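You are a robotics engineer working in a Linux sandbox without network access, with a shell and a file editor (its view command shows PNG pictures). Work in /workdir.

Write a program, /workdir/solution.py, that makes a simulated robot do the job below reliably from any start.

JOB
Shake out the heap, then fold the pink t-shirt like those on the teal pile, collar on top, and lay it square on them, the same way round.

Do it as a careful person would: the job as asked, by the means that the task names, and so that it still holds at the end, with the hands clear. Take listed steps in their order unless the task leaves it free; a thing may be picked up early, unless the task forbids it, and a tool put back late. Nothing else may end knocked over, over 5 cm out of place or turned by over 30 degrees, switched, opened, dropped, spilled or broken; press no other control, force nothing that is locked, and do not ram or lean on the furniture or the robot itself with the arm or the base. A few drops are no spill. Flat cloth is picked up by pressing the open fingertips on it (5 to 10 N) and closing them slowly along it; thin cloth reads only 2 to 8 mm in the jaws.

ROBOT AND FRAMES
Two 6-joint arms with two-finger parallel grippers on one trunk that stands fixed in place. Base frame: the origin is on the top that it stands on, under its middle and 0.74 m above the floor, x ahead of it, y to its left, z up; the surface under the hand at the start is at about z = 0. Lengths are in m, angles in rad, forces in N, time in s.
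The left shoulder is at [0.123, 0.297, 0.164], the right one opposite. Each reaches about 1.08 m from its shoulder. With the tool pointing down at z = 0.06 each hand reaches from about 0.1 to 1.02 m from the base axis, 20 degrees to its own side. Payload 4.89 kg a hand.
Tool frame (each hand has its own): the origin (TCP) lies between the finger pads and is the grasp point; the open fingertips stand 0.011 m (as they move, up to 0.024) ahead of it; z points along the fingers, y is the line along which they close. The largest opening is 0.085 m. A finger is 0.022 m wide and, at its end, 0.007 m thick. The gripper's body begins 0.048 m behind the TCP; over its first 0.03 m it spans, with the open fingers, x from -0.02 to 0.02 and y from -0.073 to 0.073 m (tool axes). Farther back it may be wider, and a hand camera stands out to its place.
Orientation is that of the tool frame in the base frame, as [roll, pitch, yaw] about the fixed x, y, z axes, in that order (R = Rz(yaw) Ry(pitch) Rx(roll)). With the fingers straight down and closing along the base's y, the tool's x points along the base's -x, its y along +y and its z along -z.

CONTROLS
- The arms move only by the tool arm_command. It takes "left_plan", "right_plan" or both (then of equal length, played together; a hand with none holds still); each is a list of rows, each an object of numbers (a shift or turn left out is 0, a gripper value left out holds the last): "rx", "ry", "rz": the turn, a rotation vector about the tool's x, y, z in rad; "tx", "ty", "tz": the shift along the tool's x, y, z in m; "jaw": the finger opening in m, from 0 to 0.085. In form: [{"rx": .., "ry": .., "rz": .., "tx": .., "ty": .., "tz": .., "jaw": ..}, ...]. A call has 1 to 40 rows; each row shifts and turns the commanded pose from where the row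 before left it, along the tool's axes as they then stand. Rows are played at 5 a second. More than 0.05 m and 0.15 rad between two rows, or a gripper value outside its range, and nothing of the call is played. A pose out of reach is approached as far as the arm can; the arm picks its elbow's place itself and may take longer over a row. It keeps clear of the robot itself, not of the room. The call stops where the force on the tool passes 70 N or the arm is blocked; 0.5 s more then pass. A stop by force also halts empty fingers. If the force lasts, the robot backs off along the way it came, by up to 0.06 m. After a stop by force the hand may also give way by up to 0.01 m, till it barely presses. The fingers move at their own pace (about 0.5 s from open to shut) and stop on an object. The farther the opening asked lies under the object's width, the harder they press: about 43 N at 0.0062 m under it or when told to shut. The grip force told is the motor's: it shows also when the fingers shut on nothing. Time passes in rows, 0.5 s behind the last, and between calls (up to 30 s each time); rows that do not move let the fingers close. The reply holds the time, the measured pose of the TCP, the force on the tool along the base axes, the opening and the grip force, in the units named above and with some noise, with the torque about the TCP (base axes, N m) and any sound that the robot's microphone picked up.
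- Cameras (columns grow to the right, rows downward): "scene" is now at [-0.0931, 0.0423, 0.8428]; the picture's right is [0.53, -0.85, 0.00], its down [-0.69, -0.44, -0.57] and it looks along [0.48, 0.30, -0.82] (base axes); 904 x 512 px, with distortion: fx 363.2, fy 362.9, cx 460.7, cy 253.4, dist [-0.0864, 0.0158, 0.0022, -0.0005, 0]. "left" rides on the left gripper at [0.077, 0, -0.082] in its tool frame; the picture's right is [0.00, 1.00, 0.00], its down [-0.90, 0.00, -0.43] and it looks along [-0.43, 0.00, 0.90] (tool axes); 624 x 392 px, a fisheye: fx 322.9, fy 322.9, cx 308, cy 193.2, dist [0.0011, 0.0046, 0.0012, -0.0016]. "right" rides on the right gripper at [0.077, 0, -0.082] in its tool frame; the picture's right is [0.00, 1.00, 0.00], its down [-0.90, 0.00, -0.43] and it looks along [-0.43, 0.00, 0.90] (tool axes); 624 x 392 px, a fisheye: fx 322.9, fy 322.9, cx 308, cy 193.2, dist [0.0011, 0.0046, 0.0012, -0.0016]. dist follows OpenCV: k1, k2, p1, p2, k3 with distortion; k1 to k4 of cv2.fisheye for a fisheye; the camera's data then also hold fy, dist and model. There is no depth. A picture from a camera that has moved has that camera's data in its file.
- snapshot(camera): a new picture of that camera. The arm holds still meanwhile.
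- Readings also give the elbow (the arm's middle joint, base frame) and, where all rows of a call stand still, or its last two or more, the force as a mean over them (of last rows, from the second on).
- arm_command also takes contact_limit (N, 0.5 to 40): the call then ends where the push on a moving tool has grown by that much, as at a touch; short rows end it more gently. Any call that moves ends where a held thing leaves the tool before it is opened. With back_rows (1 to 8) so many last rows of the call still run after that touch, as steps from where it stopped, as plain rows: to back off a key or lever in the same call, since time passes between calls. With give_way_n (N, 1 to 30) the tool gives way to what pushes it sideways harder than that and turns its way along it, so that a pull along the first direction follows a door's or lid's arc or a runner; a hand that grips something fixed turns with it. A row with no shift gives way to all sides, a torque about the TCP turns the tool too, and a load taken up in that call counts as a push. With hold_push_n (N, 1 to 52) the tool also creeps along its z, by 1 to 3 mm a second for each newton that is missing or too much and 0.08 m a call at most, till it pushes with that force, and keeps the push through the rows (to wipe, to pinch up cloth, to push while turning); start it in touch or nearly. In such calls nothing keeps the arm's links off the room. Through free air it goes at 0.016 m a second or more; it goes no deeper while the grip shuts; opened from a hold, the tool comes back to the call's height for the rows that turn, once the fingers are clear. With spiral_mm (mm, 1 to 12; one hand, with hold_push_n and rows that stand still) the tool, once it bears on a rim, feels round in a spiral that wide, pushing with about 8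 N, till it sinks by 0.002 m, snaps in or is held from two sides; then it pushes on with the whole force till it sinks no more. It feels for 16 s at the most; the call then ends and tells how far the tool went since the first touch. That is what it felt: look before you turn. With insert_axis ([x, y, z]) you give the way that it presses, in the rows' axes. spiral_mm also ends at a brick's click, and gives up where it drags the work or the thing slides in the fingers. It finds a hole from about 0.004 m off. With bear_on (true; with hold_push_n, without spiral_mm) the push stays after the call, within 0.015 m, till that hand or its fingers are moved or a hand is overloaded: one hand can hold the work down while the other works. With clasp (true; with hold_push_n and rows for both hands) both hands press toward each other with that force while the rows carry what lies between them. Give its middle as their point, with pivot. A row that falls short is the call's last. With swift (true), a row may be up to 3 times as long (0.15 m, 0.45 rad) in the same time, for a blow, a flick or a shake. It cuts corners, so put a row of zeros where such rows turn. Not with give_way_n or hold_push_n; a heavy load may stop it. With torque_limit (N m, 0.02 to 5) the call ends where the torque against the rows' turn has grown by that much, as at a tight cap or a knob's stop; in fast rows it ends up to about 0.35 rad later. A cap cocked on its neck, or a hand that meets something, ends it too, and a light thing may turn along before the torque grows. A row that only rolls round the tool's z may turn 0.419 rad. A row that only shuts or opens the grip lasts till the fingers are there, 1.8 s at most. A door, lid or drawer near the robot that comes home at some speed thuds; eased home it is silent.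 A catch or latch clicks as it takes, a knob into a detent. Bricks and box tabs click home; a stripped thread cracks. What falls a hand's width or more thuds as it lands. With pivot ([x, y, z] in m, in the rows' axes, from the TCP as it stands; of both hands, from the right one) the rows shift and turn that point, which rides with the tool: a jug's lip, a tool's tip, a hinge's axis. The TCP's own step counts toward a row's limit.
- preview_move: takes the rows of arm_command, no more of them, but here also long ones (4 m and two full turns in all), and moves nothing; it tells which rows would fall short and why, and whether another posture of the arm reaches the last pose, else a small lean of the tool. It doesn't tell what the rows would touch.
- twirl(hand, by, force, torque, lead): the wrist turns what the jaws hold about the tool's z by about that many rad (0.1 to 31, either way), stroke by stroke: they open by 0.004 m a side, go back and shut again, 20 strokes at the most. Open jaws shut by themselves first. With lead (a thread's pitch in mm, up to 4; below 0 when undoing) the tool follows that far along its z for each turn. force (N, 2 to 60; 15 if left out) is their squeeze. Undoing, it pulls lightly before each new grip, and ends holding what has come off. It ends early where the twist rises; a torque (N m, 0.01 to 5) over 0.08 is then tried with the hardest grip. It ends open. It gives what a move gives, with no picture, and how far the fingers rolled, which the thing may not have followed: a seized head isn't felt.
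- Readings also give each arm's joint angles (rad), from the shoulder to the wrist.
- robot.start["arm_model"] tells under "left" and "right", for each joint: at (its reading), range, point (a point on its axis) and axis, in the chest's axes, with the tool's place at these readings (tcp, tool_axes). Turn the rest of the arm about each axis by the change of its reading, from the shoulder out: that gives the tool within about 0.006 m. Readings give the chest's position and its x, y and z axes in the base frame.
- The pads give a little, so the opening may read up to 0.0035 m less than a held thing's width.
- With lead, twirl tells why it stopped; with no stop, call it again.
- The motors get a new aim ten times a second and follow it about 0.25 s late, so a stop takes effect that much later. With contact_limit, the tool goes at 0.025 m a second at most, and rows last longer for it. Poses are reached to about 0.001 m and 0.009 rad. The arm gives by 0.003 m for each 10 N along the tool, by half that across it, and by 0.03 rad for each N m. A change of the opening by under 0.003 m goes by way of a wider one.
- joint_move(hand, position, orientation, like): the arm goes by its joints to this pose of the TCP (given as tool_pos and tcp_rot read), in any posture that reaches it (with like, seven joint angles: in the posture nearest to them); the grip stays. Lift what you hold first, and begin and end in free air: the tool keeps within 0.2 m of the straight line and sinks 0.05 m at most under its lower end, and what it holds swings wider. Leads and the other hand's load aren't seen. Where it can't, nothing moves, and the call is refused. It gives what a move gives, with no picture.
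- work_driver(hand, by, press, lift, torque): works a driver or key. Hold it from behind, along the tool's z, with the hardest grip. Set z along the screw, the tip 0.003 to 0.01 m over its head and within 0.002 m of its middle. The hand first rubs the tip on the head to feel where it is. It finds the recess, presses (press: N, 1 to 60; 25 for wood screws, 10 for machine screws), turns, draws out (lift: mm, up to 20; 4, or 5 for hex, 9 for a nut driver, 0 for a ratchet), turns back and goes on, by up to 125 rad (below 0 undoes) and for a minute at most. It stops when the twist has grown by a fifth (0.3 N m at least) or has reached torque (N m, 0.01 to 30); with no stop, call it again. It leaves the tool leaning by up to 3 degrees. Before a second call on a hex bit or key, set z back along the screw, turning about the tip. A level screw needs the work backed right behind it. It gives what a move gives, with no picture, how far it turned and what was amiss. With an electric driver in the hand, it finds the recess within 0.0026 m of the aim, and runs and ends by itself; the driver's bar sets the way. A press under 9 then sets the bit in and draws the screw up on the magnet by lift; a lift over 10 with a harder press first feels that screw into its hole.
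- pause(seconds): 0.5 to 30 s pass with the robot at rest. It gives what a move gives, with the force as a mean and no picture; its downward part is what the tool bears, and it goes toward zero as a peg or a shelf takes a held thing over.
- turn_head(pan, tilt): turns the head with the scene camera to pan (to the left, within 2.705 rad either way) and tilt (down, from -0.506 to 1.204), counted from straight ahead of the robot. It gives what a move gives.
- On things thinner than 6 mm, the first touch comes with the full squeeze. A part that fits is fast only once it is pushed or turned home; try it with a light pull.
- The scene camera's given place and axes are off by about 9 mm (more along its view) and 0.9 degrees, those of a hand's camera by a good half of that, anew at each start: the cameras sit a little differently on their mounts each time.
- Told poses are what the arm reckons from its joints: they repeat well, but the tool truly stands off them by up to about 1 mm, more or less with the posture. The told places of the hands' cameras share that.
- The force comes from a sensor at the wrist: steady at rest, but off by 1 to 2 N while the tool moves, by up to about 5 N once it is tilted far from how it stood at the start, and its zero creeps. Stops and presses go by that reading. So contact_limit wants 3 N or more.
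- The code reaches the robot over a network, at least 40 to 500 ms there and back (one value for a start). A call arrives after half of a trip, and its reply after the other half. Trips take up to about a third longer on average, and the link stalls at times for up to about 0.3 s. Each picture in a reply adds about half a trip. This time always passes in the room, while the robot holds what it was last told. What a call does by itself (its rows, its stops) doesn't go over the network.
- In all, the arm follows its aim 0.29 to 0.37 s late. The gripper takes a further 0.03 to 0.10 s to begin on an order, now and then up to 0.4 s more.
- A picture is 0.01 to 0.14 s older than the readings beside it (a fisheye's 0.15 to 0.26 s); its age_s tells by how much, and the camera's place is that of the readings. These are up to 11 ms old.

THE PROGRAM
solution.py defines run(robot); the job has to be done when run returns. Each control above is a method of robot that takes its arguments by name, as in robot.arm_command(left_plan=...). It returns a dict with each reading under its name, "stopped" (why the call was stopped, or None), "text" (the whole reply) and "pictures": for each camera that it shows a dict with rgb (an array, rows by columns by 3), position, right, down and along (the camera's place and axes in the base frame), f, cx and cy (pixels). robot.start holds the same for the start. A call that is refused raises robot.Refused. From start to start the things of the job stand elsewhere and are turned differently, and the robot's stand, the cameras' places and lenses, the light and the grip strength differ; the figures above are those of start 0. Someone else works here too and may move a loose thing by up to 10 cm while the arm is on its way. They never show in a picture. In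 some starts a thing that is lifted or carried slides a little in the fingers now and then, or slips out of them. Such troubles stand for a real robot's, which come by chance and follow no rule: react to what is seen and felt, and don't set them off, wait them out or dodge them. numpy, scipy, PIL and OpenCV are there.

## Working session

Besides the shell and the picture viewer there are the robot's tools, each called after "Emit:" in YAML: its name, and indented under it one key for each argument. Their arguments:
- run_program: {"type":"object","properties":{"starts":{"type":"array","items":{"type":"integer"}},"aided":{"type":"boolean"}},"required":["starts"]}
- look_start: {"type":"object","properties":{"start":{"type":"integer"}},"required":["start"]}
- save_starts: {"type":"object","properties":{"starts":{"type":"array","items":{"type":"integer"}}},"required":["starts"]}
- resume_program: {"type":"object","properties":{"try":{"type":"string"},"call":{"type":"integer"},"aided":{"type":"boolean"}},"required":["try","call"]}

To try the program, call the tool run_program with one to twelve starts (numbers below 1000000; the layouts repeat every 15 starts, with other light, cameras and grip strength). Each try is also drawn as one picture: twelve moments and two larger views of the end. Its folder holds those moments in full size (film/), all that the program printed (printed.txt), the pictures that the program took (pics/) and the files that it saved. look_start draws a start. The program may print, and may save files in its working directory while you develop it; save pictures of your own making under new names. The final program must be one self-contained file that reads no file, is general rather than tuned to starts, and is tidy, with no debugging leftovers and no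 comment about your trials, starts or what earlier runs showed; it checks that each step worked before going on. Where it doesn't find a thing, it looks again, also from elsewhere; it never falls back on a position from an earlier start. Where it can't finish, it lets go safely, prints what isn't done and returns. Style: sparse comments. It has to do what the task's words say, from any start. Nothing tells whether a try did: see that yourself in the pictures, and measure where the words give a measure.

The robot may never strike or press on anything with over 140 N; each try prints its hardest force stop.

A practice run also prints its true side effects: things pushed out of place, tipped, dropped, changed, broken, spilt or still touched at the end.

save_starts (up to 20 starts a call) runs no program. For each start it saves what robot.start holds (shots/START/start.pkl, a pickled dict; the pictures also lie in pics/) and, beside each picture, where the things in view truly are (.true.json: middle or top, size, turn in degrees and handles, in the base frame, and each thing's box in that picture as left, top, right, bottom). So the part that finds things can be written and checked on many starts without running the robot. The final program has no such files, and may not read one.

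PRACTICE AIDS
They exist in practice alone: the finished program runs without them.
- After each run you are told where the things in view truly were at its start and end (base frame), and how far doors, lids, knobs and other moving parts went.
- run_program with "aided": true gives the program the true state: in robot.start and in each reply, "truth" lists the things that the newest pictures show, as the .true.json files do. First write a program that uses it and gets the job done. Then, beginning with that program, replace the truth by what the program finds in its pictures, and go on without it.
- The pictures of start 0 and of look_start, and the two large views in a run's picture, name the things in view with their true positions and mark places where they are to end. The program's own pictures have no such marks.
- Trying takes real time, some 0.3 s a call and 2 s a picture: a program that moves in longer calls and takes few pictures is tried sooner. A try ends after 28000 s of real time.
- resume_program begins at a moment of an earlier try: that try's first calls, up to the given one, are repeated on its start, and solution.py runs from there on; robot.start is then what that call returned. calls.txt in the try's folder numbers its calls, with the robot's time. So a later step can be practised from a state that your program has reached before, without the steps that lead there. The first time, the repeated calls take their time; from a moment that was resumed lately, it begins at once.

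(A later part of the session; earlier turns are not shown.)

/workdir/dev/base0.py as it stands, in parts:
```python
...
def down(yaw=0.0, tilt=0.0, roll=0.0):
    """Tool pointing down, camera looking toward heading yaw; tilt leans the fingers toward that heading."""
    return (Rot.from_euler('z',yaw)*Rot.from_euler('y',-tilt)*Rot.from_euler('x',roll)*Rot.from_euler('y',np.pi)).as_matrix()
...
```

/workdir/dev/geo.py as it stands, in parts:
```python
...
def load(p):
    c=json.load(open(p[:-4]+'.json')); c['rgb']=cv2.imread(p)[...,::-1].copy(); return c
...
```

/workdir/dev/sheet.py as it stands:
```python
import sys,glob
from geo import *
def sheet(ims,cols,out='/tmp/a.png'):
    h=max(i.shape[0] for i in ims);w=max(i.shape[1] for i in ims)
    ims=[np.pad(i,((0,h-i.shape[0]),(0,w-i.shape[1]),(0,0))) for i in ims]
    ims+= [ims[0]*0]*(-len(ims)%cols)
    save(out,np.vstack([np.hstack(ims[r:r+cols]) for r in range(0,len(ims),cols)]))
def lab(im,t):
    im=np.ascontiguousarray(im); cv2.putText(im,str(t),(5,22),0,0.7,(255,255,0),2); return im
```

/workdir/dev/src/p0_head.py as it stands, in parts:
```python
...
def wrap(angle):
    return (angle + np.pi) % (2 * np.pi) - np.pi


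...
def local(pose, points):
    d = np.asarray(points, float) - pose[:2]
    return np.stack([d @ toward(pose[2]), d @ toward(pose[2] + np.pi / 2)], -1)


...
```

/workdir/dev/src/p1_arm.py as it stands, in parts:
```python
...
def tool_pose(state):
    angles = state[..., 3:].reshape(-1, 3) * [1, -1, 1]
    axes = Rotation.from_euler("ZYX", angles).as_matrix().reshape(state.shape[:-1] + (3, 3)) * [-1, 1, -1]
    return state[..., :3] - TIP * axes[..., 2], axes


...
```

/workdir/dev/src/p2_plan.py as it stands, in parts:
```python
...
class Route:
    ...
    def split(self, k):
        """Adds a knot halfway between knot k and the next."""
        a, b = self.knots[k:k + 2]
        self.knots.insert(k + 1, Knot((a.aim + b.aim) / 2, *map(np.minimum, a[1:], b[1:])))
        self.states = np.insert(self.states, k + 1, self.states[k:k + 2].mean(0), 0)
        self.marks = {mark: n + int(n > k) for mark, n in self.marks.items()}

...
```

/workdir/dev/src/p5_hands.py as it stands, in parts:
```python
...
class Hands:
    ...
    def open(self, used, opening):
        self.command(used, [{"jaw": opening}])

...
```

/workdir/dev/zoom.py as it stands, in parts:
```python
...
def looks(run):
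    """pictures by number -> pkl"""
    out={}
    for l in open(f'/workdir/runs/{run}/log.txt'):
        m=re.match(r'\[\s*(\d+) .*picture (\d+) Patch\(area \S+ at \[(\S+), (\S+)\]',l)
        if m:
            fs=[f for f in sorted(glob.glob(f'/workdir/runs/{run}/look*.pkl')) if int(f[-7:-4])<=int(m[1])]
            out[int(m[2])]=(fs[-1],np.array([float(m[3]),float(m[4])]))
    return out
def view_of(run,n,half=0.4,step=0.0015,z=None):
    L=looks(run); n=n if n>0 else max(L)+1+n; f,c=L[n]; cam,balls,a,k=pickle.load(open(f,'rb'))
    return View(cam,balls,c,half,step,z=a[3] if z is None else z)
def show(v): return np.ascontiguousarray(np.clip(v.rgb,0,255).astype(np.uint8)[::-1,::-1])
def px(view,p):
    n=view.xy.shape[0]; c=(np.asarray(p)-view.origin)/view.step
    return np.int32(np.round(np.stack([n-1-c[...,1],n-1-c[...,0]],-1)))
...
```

View /tmp/a.png

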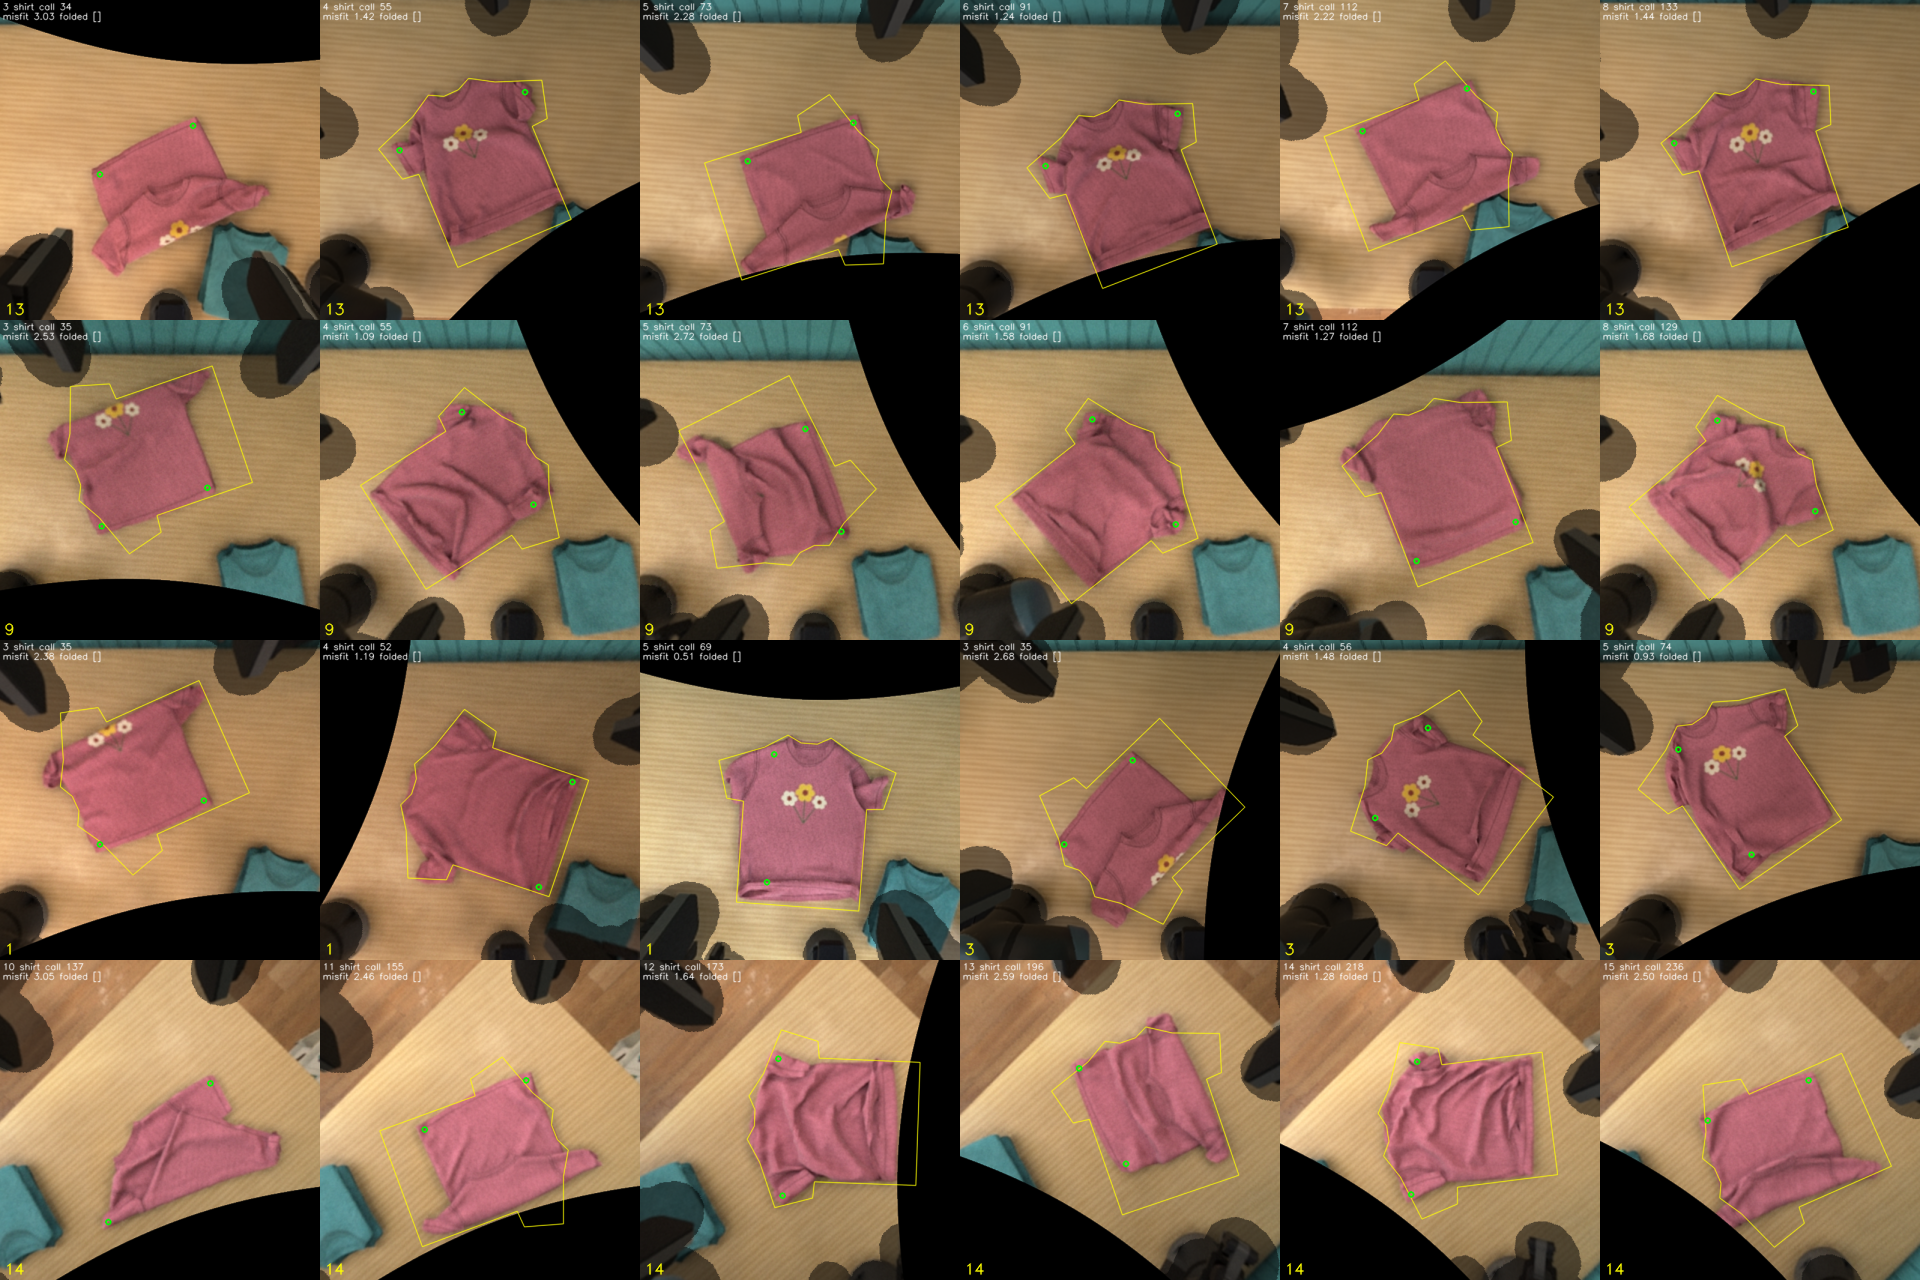

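```bash
cd /workdir/dev; cat > lays.py <<'E'
from zoom import *
ims=[]
for a in sys.argv[3:]:
    run,ns=a.split(':'); L=open(f'/workdir/runs/{run}/log.txt').read().splitlines()
    for n in map(int,ns.split(',')):
        k=[i for i,l in enumerate(L) if re.search(rf'picture {n} ',l)][0]; j=max(i for i in range(k) if '> put_down' in L[i])
        st=lambda l:np.array(eval(l[l.index(' at ')+4:]))
        top=st([l for l in L[:j] if ' cmd ' in l][-1]); cm=[l for l in L[j:k] if ' cmd ' in l]; down=st([l for l in cm if ' cmd 1 ' in l][0])
        size=int(sys.argv[1]); v=view_of(run,n,0.33,0.66/size); im=show(v)
        for p in top: cv2.circle(im,tuple(map(int,px(v,p[:2]))),5,(0,255,255),2)
        for p in down: cv2.circle(im,tuple(map(int,px(v,p[:2]))),5,(0,255,0),2)
        ims.append(lab(im,run[9:]+':'+str(n)+' '+cm[0].split('cmd')[1].split()[0]+'r'+(' shk' if any('swift' in l for l in L[j-4:j]) else '')))
        print(run,n,'down',down[:,2:].ravel(),'gap',re.search(r'gap (\[.*?\])',cm[0])[1])
sheet(ims,int(sys.argv[2]))
E
python lays.py 380 5 020_start13:4,6,8 020_start9:4,6,10 020_start1:4,5 020_start3:4 020_start14:12,4 020_start0:4 020_start10:4 020_start7:4 020_start8:4
```

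```text
020_start13 4 down [ 0.02  0.43 -0.    0.01  0.02  0.41 -0.   -0.  ] gap [3.0, 1.9]
020_start13 6 down [ 0.02  0.42  0.    0.03  0.02  0.4   0.   -0.  ] gap [3.3, 2.2]
020_start13 8 down [ 0.02  0.42 -0.    0.02  0.02  0.39  0.   -0.  ] gap [3.3, 3.0]
020_start9 4 down [ 0.02 -0.92 -0.03  0.01  0.02  2.21  0.02  0.  ] gap [2.3, 3.2]
020_start9 6 down [ 0.02 -0.61 -0.1   0.01  0.02  2.27  0.17 -0.02] gap [3.2, 2.3]
020_start9 10 down [ 0.02  0.77 -0.    0.03  0.02  0.18  0.01  0.  ] gap [2.9, 2.9]
020_start1 4 down [ 0.02 -1.88  0.01 -0.    0.02 -1.84 -0.01 -0.01] gap [1.7, 2.0]
020_start1 5 down [ 0.02 -0.04 -0.08  0.11  0.02  3.09 -0.   -0.  ] gap [3.3, 3.3]
020_start3 4 down [ 0.02  1.14 -0.01 -0.    0.02  1.2   0.01 -0.  ] gap [3.6, 4.5]
020_start14 12 down [ 0.02 -1.61  0.19 -0.07  0.02  1.54 -0.01 -0.02] gap [2.3, 2.3]
020_start14 4 down [ 0.02 -2.72 -0.32 -0.12  0.02  0.47  0.    0.02] gap [3.2, 4.4]
020_start0 4 down [ 0.02  0.05 -0.08  0.15  0.02  0.06 -0.03  0.02] gap [2.9, 3.5]
020_start10 4 down [ 0.02  0.04 -0.07  0.13  0.02  0.05 -0.03  0.01] gap [3.6, 2.9]
020_start7 4 down [ 0.02 -2.31 -0.08 -0.01  0.02 -2.3   0.   -0.01] gap [2.9, 2.9]
020_start8 4 down [ 0.02  0.39  0.01  0.05  0.02  0.35  0.   -0.  ] gap [2.9, 2.3]
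```

View /tmp/a.png

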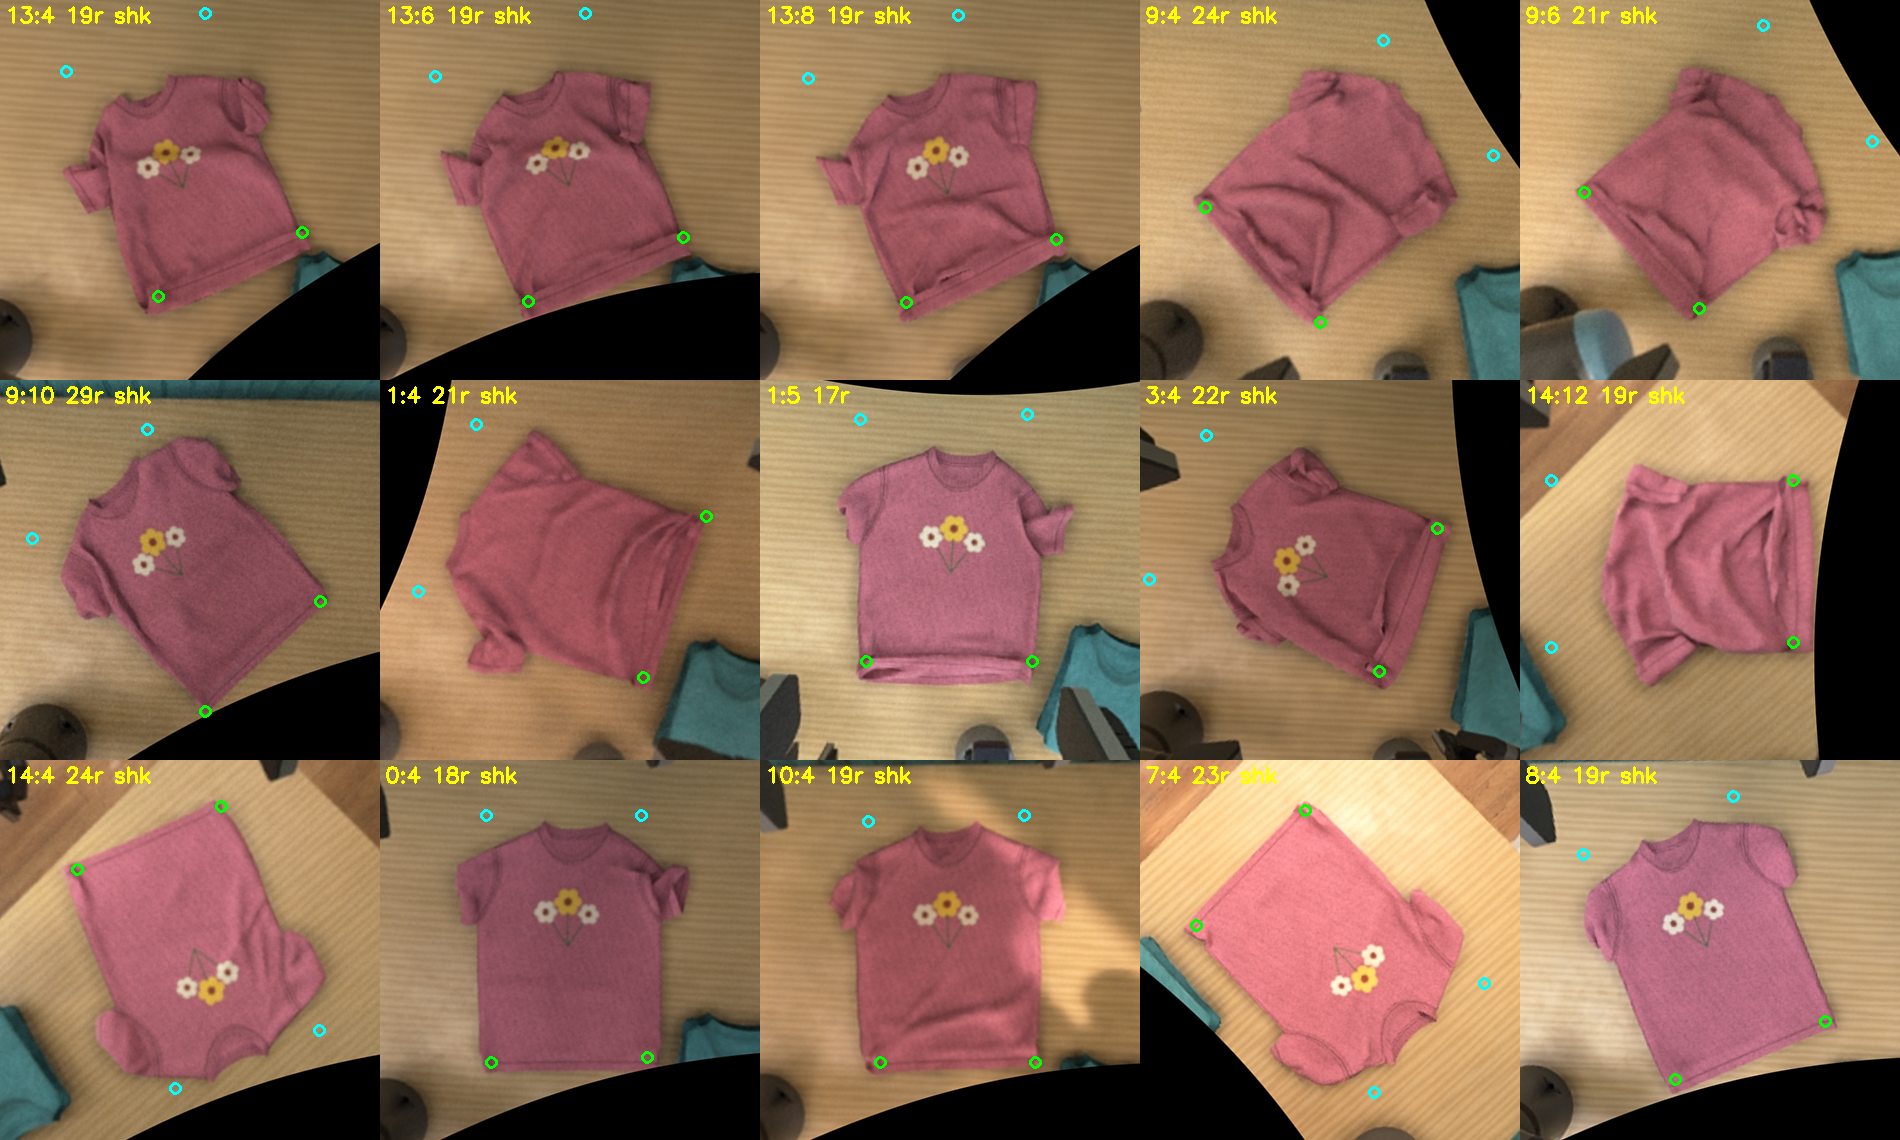

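```bash
cd /workdir/dev; python zoom.py 330 6 020_start0:6,8 020_start7:6,8 020_start10:6,8 020_start8:6,8 020_start12:6,8 020_start14:6,8 020_start1:7,9 020_start3:7,9; python - <<'E'
from zoom import *
for s,n in ((0,7),(7,7),(10,7),(8,7),(12,7),(14,7),(1,8),(3,8)):
    st,m=pickle.load(open(f'/workdir/runs/020_start{s}/route{n:02d}.pkl','rb'))
    p=np.array(eval(re.findall(r'< pile_pose \((\[.*?\])',open(f'/workdir/runs/020_start{s}/log.txt').read())[1]))
    def lean(k): 
        z=tool_pose(st[k])[1][:,:2,2]; return np.round(local(np.r_[0,0,p[2]],z).ravel(),2)
    print(s,'top',lean(m['top']),'land',lean(m['top']+2),'down',lean(m['down']),'yaw',np.round(wrap(st[m['down']][:,3]-p[2]),2),'pos',np.round(local(p,st[m['down']][:,:2]).ravel()*1000))
E
```

```text
0 top [ 0.05 -0.24 -0.11  0.12] land [ 0.05 -0.35 -0.16 -0.01] down [-0.05 -0.36  0.09 -0.01] yaw [-1.57  1.57] pos [-192.   41. -192.  -31.]
7 top [-0.01  0.05  0.64 -0.16] land [-0.04  0.13  0.27 -0.15] down [-0.14  0.11  0.01 -0.21] yaw [ 1.58 -1.57] pos [-191.  -38. -191.   38.]
10 top [-0.01 -0.44 -0.05  0.02] land [-0.12 -0.41  0.17 -0.01] down [-0.43 -0.14  0.08  0.18] yaw [-1.61  1.57] pos [-191.   31. -191.  -30.]
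8 top [-0.05 -0.29 -0.05  0.06] land [-0.11 -0.38  0.06 -0.05] down [-0.36  0.08  0.31  0.2 ] yaw [-1.58  1.47] pos [-190.   37. -191.  -37.]
12 top [-0.02  0.08  0.5  -0.3 ] land [-0.03  0.17  0.18 -0.22] down [-0.01  0.2   0.   -0.21] yaw [ 1.57 -1.57] pos [-191.  -33. -191.   34.]
14 top [-0.06  0.01  0.68 -0.06] land [-0.06  0.09  0.31 -0.12] down [-0.01  0.14  0.01 -0.15] yaw [ 1.57 -1.57] pos [-191.  -40. -191.   40.]
1 top [-0.12 -0.49  0.12 -0.13] land [-0.12 -0.37  0.31 -0.07] down [-0.05 -0.35  0.15  0.03] yaw [-1.57  1.58] pos [-193.   39. -193.  -29.]
3 top [-0.   -0.27 -0.05  0.16] land [ 0.05 -0.35 -0.17  0.05] down [-0.02 -0.51  0.06 -0.1 ] yaw [-1.57  1.59] pos [-191.   41. -191.  -24.]
```

View /tmp/a.png

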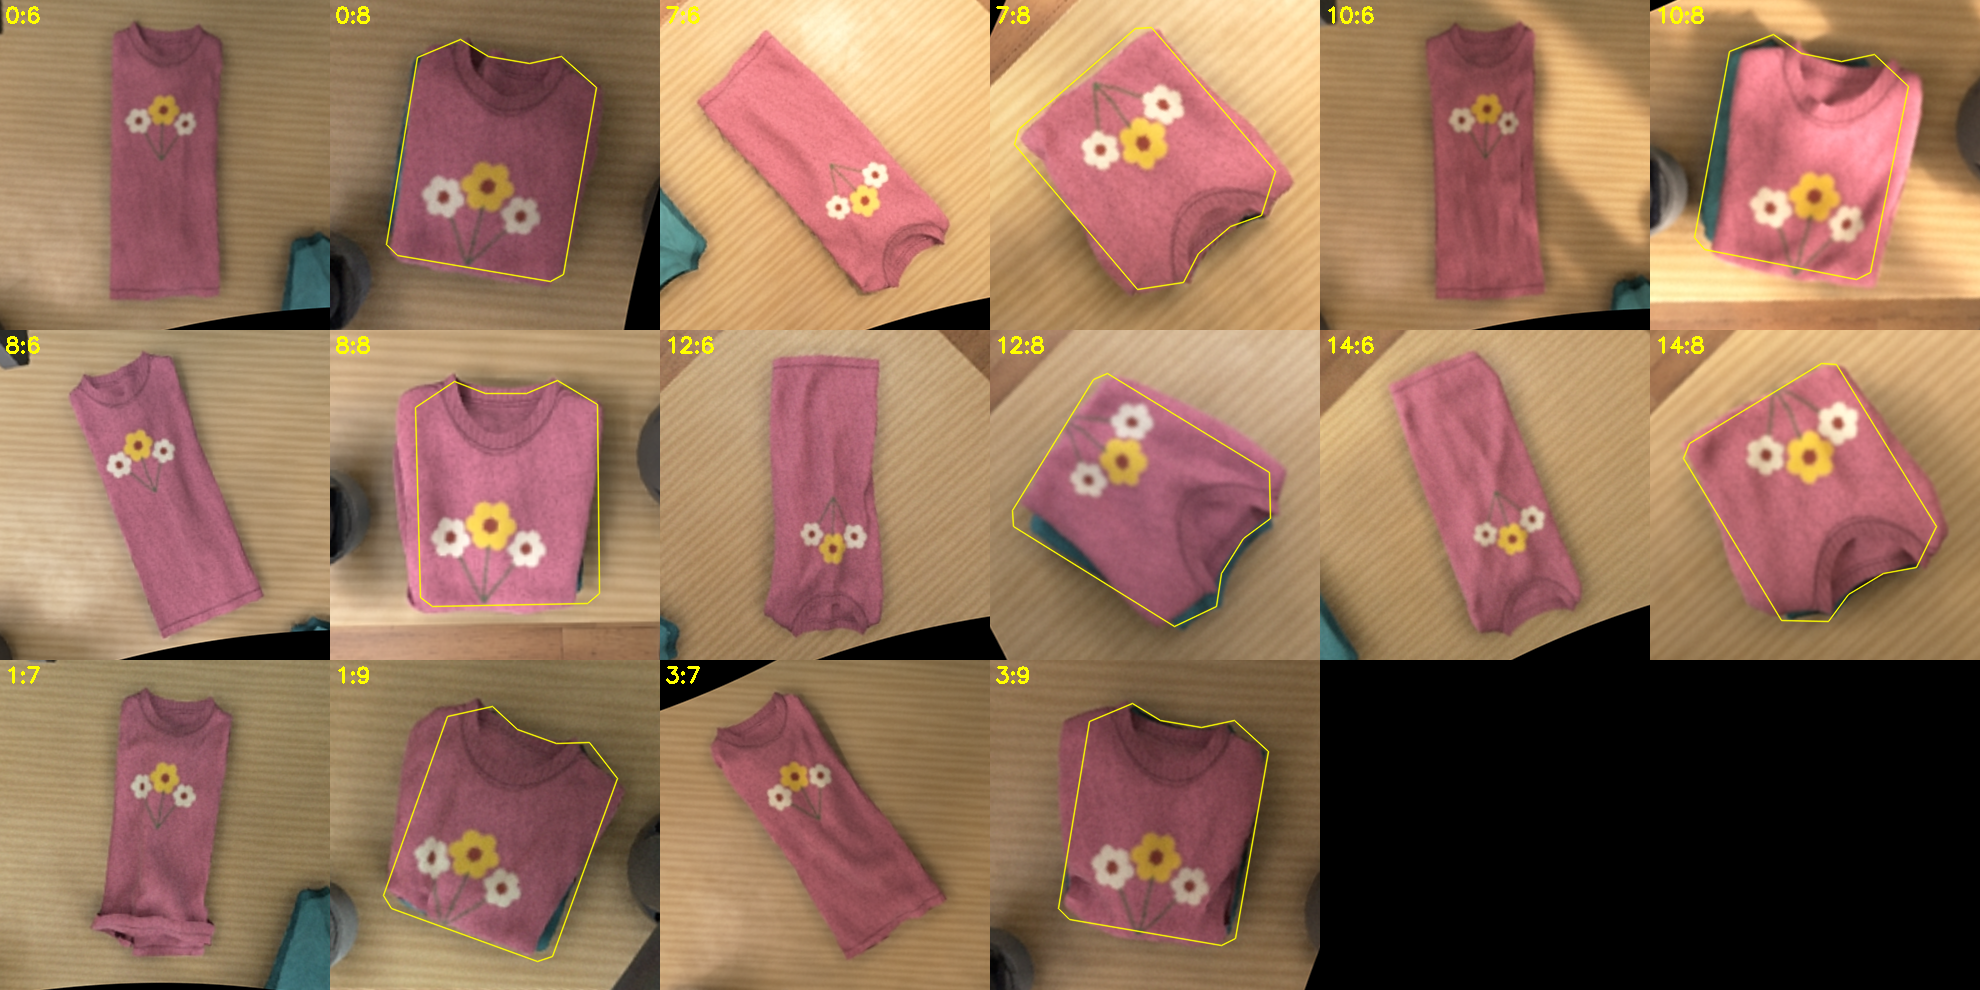

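```bash
cd /workdir/dev; wc -l src/*; cat build.sh; cat src/p0_head.py src/p1_arm.py
```

```text
   71 src/p0_head.py
   75 src/p1_arm.py
  194 src/p2_plan.py
  104 src/p3_vision.py
  156 src/p4_cloth.py
  101 src/p5_hands.py
  614 src/p6_job.py
  246 src/z_dev.py
 1561 total
cd /workdir/dev; cat src/p[0-9]*.py > ../solution.py
if [ "$1" != final ]; then cat src/z_dev.py >> ../solution.py; [ -n "$1" ] && echo "$1" >> ../solution.py; fi
python -m py_compile ../solution.py; rm -rf ../__pycache__
"""Shakes out a pink t-shirt, folds it and lays it on the teal pile.

A hand's state is (x, y, z, yaw, tilt, roll): the point between its fingertips, the heading that its
camera looks toward, a lean about the closing line and a lean across it. Index 0 is left, 1 is right.
"""
import contextlib
import itertools
from collections import namedtuple

import cv2
import numpy as np
from scipy import linalg, ndimage, optimize
from scipy.spatial.transform import Rotation

SIDES = ("left", "right")
UP = np.array([0.0, 0.0, 1.0])
TIP = 0.02
STEPS, STACKINGS = 40, 3


class Trouble(Exception):
    """A step didn't work."""


class Unfinished(Exception):
    """Trying on is of no use."""


class NoWay(Trouble):
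    """No route was found; nothing has moved."""


class Moved(Trouble):
    """A thing no longer lies where it was seen."""


def unit(v):
    return v / (np.linalg.norm(v, axis=-1, keepdims=True) + 1e-12)


def dot(a, b):
    return np.sum(a * b, axis=-1)


def wrap(angle):
    return (angle + np.pi) % (2 * np.pi) - np.pi


def heading(v):
    return np.arctan2(v[..., 1], v[..., 0])


def toward(angle):
    return np.stack([np.cos(angle), np.sin(angle)], -1)


def place(pose, points):
    """Points given as (along, to the left) of a pose (x, y, heading), in the base frame."""
    points = np.asarray(points, float)
    return pose[:2] + points[..., :1] * toward(pose[2]) + points[..., 1:] * toward(pose[2] + np.pi / 2)


def local(pose, points):
    d = np.asarray(points, float) - pose[:2]
    return np.stack([d @ toward(pose[2]), d @ toward(pose[2] + np.pi / 2)], -1)


def box(along, across, n=5):
    return np.stack(np.meshgrid(np.linspace(*along, n), np.linspace(*across, n)), -1).reshape(-1, 2)


# ---------------------------------------------------------------- arms

def tool_pose(state):
    angles = state[..., 3:].reshape(-1, 3) * [1, -1, 1]
    axes = Rotation.from_euler("ZYX", angles).as_matrix().reshape(state.shape[:-1] + (3, 3)) * [-1, 1, -1]
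    return state[..., :3] - TIP * axes[..., 2], axes


def gaps(a, ra, b, rb):
    squares = dot(a, a)[..., None] + dot(b, b)[..., None, :] - 2 * a @ np.swapaxes(b, -1, -2)
    return np.sqrt(np.maximum(squares, 1e-9)) - ra[..., None] - rb[..., None, :]


class Arm:
    """Inverse kinematics of one arm, and its shape as a chain of balls."""
    RADII = np.repeat([0.065, 0.068, 0.052, 0.066, 0.056, 0.045, 0.046, 0.03, 0.02, 0.024],
                      [3, 2, 4, 2, 1, 5, 9, 2, 2, 1])
    ROOT, ELBOW, WRIST, KNUCKLE, HAND, FINGERS = 5, 12, 17, 19, 24, slice(28, 30)

    def __init__(self, model, chest):
        points, tcp = np.array(model["point"]) + chest, np.array(model["tcp"]) + chest
        across, wrist = np.array(model["axis"][1]), np.array(model["axis"][5])
        self.base = points[0]
        self.side = np.sign(self.base[1])
        self.shoulder = abs((points[1] - points[0]) @ across)
        self.offset = abs((points[5] - points[0]) @ across)
        self.upper = np.linalg.norm(np.cross(points[3] - points[1], across))
        self.fore = np.linalg.norm(np.cross(points[4] - points[3], across))
        self.link = abs((points[6] - points[5]) @ wrist)
        self.hand = np.linalg.norm(np.cross(tcp - points[5], wrist))
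        self.limits = np.array(model["range"])[[0, 1, 3, 4, 5, 6]] + [0.1, -0.1]
        self.limits[4] = 0.4, np.pi - 0.4

    def solve(self, state):
        """Joint angles, how far the wrist lies outside its reach (two ways), and the balls' centres."""
        tcp, axes = tool_pose(state)
        x, y, z = axes[..., 0], axes[..., 1], axes[..., 2]
        wrist = tcp - self.hand * z
        d = wrist - self.base
        radius = np.hypot(d[..., 0], d[..., 1])
        swing = heading(d) + self.side * np.arcsin(np.minimum(self.offset / radius, 1))
        ahead = np.stack([np.cos(swing), np.sin(swing), 0 * swing], -1)
        inward = -self.side * np.cross(UP, ahead)
        link = unit(np.cross(z, np.cross(UP, ahead)))
        knuckle = wrist - self.link * link
        out, up = dot(knuckle - self.base, ahead), knuckle[..., 2] - self.base[2]
        reach = np.hypot(out, up)
        bend = np.arccos(np.clip((reach ** 2 - self.upper ** 2 - self.fore ** 2) / (2 * self.upper * self.fore), -1, 1))
        lift = np.arctan2(out, up) - np.arctan2(self.fore * np.sin(bend), self.upper + self.fore * np.cos(bend))
        twist = state[..., 3] - swing
        twist += wrap(np.arctan2(dot(np.cross(link, x), z), -dot(link, x)) - twist)
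        joints = np.stack([-self.side * swing, lift, bend, lift + bend + np.arctan2(link[..., 2], dot(link, ahead)),
                           np.arccos(np.clip(dot(z, inward), -1, 1)), self.side * twist], -1)
        base = self.base + 0 * ahead
        elbow = base + self.upper * (ahead * np.sin(lift)[..., None] + UP * np.cos(lift)[..., None])
        fore_end = knuckle - self.offset * inward

        def chain(a, b, n):
            return [a + (b - a) * t for t in np.linspace(0, 1, n)]

        balls = (chain(base - 0.12 * UP, base + 0.02 * UP, 3) + [base + 0.07 * inward, base + 0.155 * inward]
                 + chain(base + self.shoulder * inward, elbow + self.shoulder * inward, 6)[1:-1]
                 + [elbow + k * inward for k in (0.155, 0.08, 0.015)] + chain(elbow, fore_end, 7)[1:-1]
                 + chain(fore_end - 0.02 * inward, knuckle, 3) + [knuckle - 0.03 * link, wrist]
                 + chain(wrist - 0.02 * z, tcp - 0.09 * z, 4) + [tcp - 0.05 * z + k * y for k in (0.04, -0.04)]
                 + [tcp + k * y for k in (0.018, -0.018)] + [tcp + 0.08 * x - 0.088 * z])
        beyond = np.stack([reach - (self.upper + self.fore - 0.025), self.offset + 0.07 - radius], -1)
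        return joints, beyond, np.stack(balls, -2)

    def winding(self, states):
        """The whole turns of yaw that are to be taken off these states to keep the last joint in its range."""
        twist = self.side * self.solve(states)[0][..., 5]
        return 2 * np.pi * np.round((twist.max() + twist.min()) / (4 * np.pi))
```

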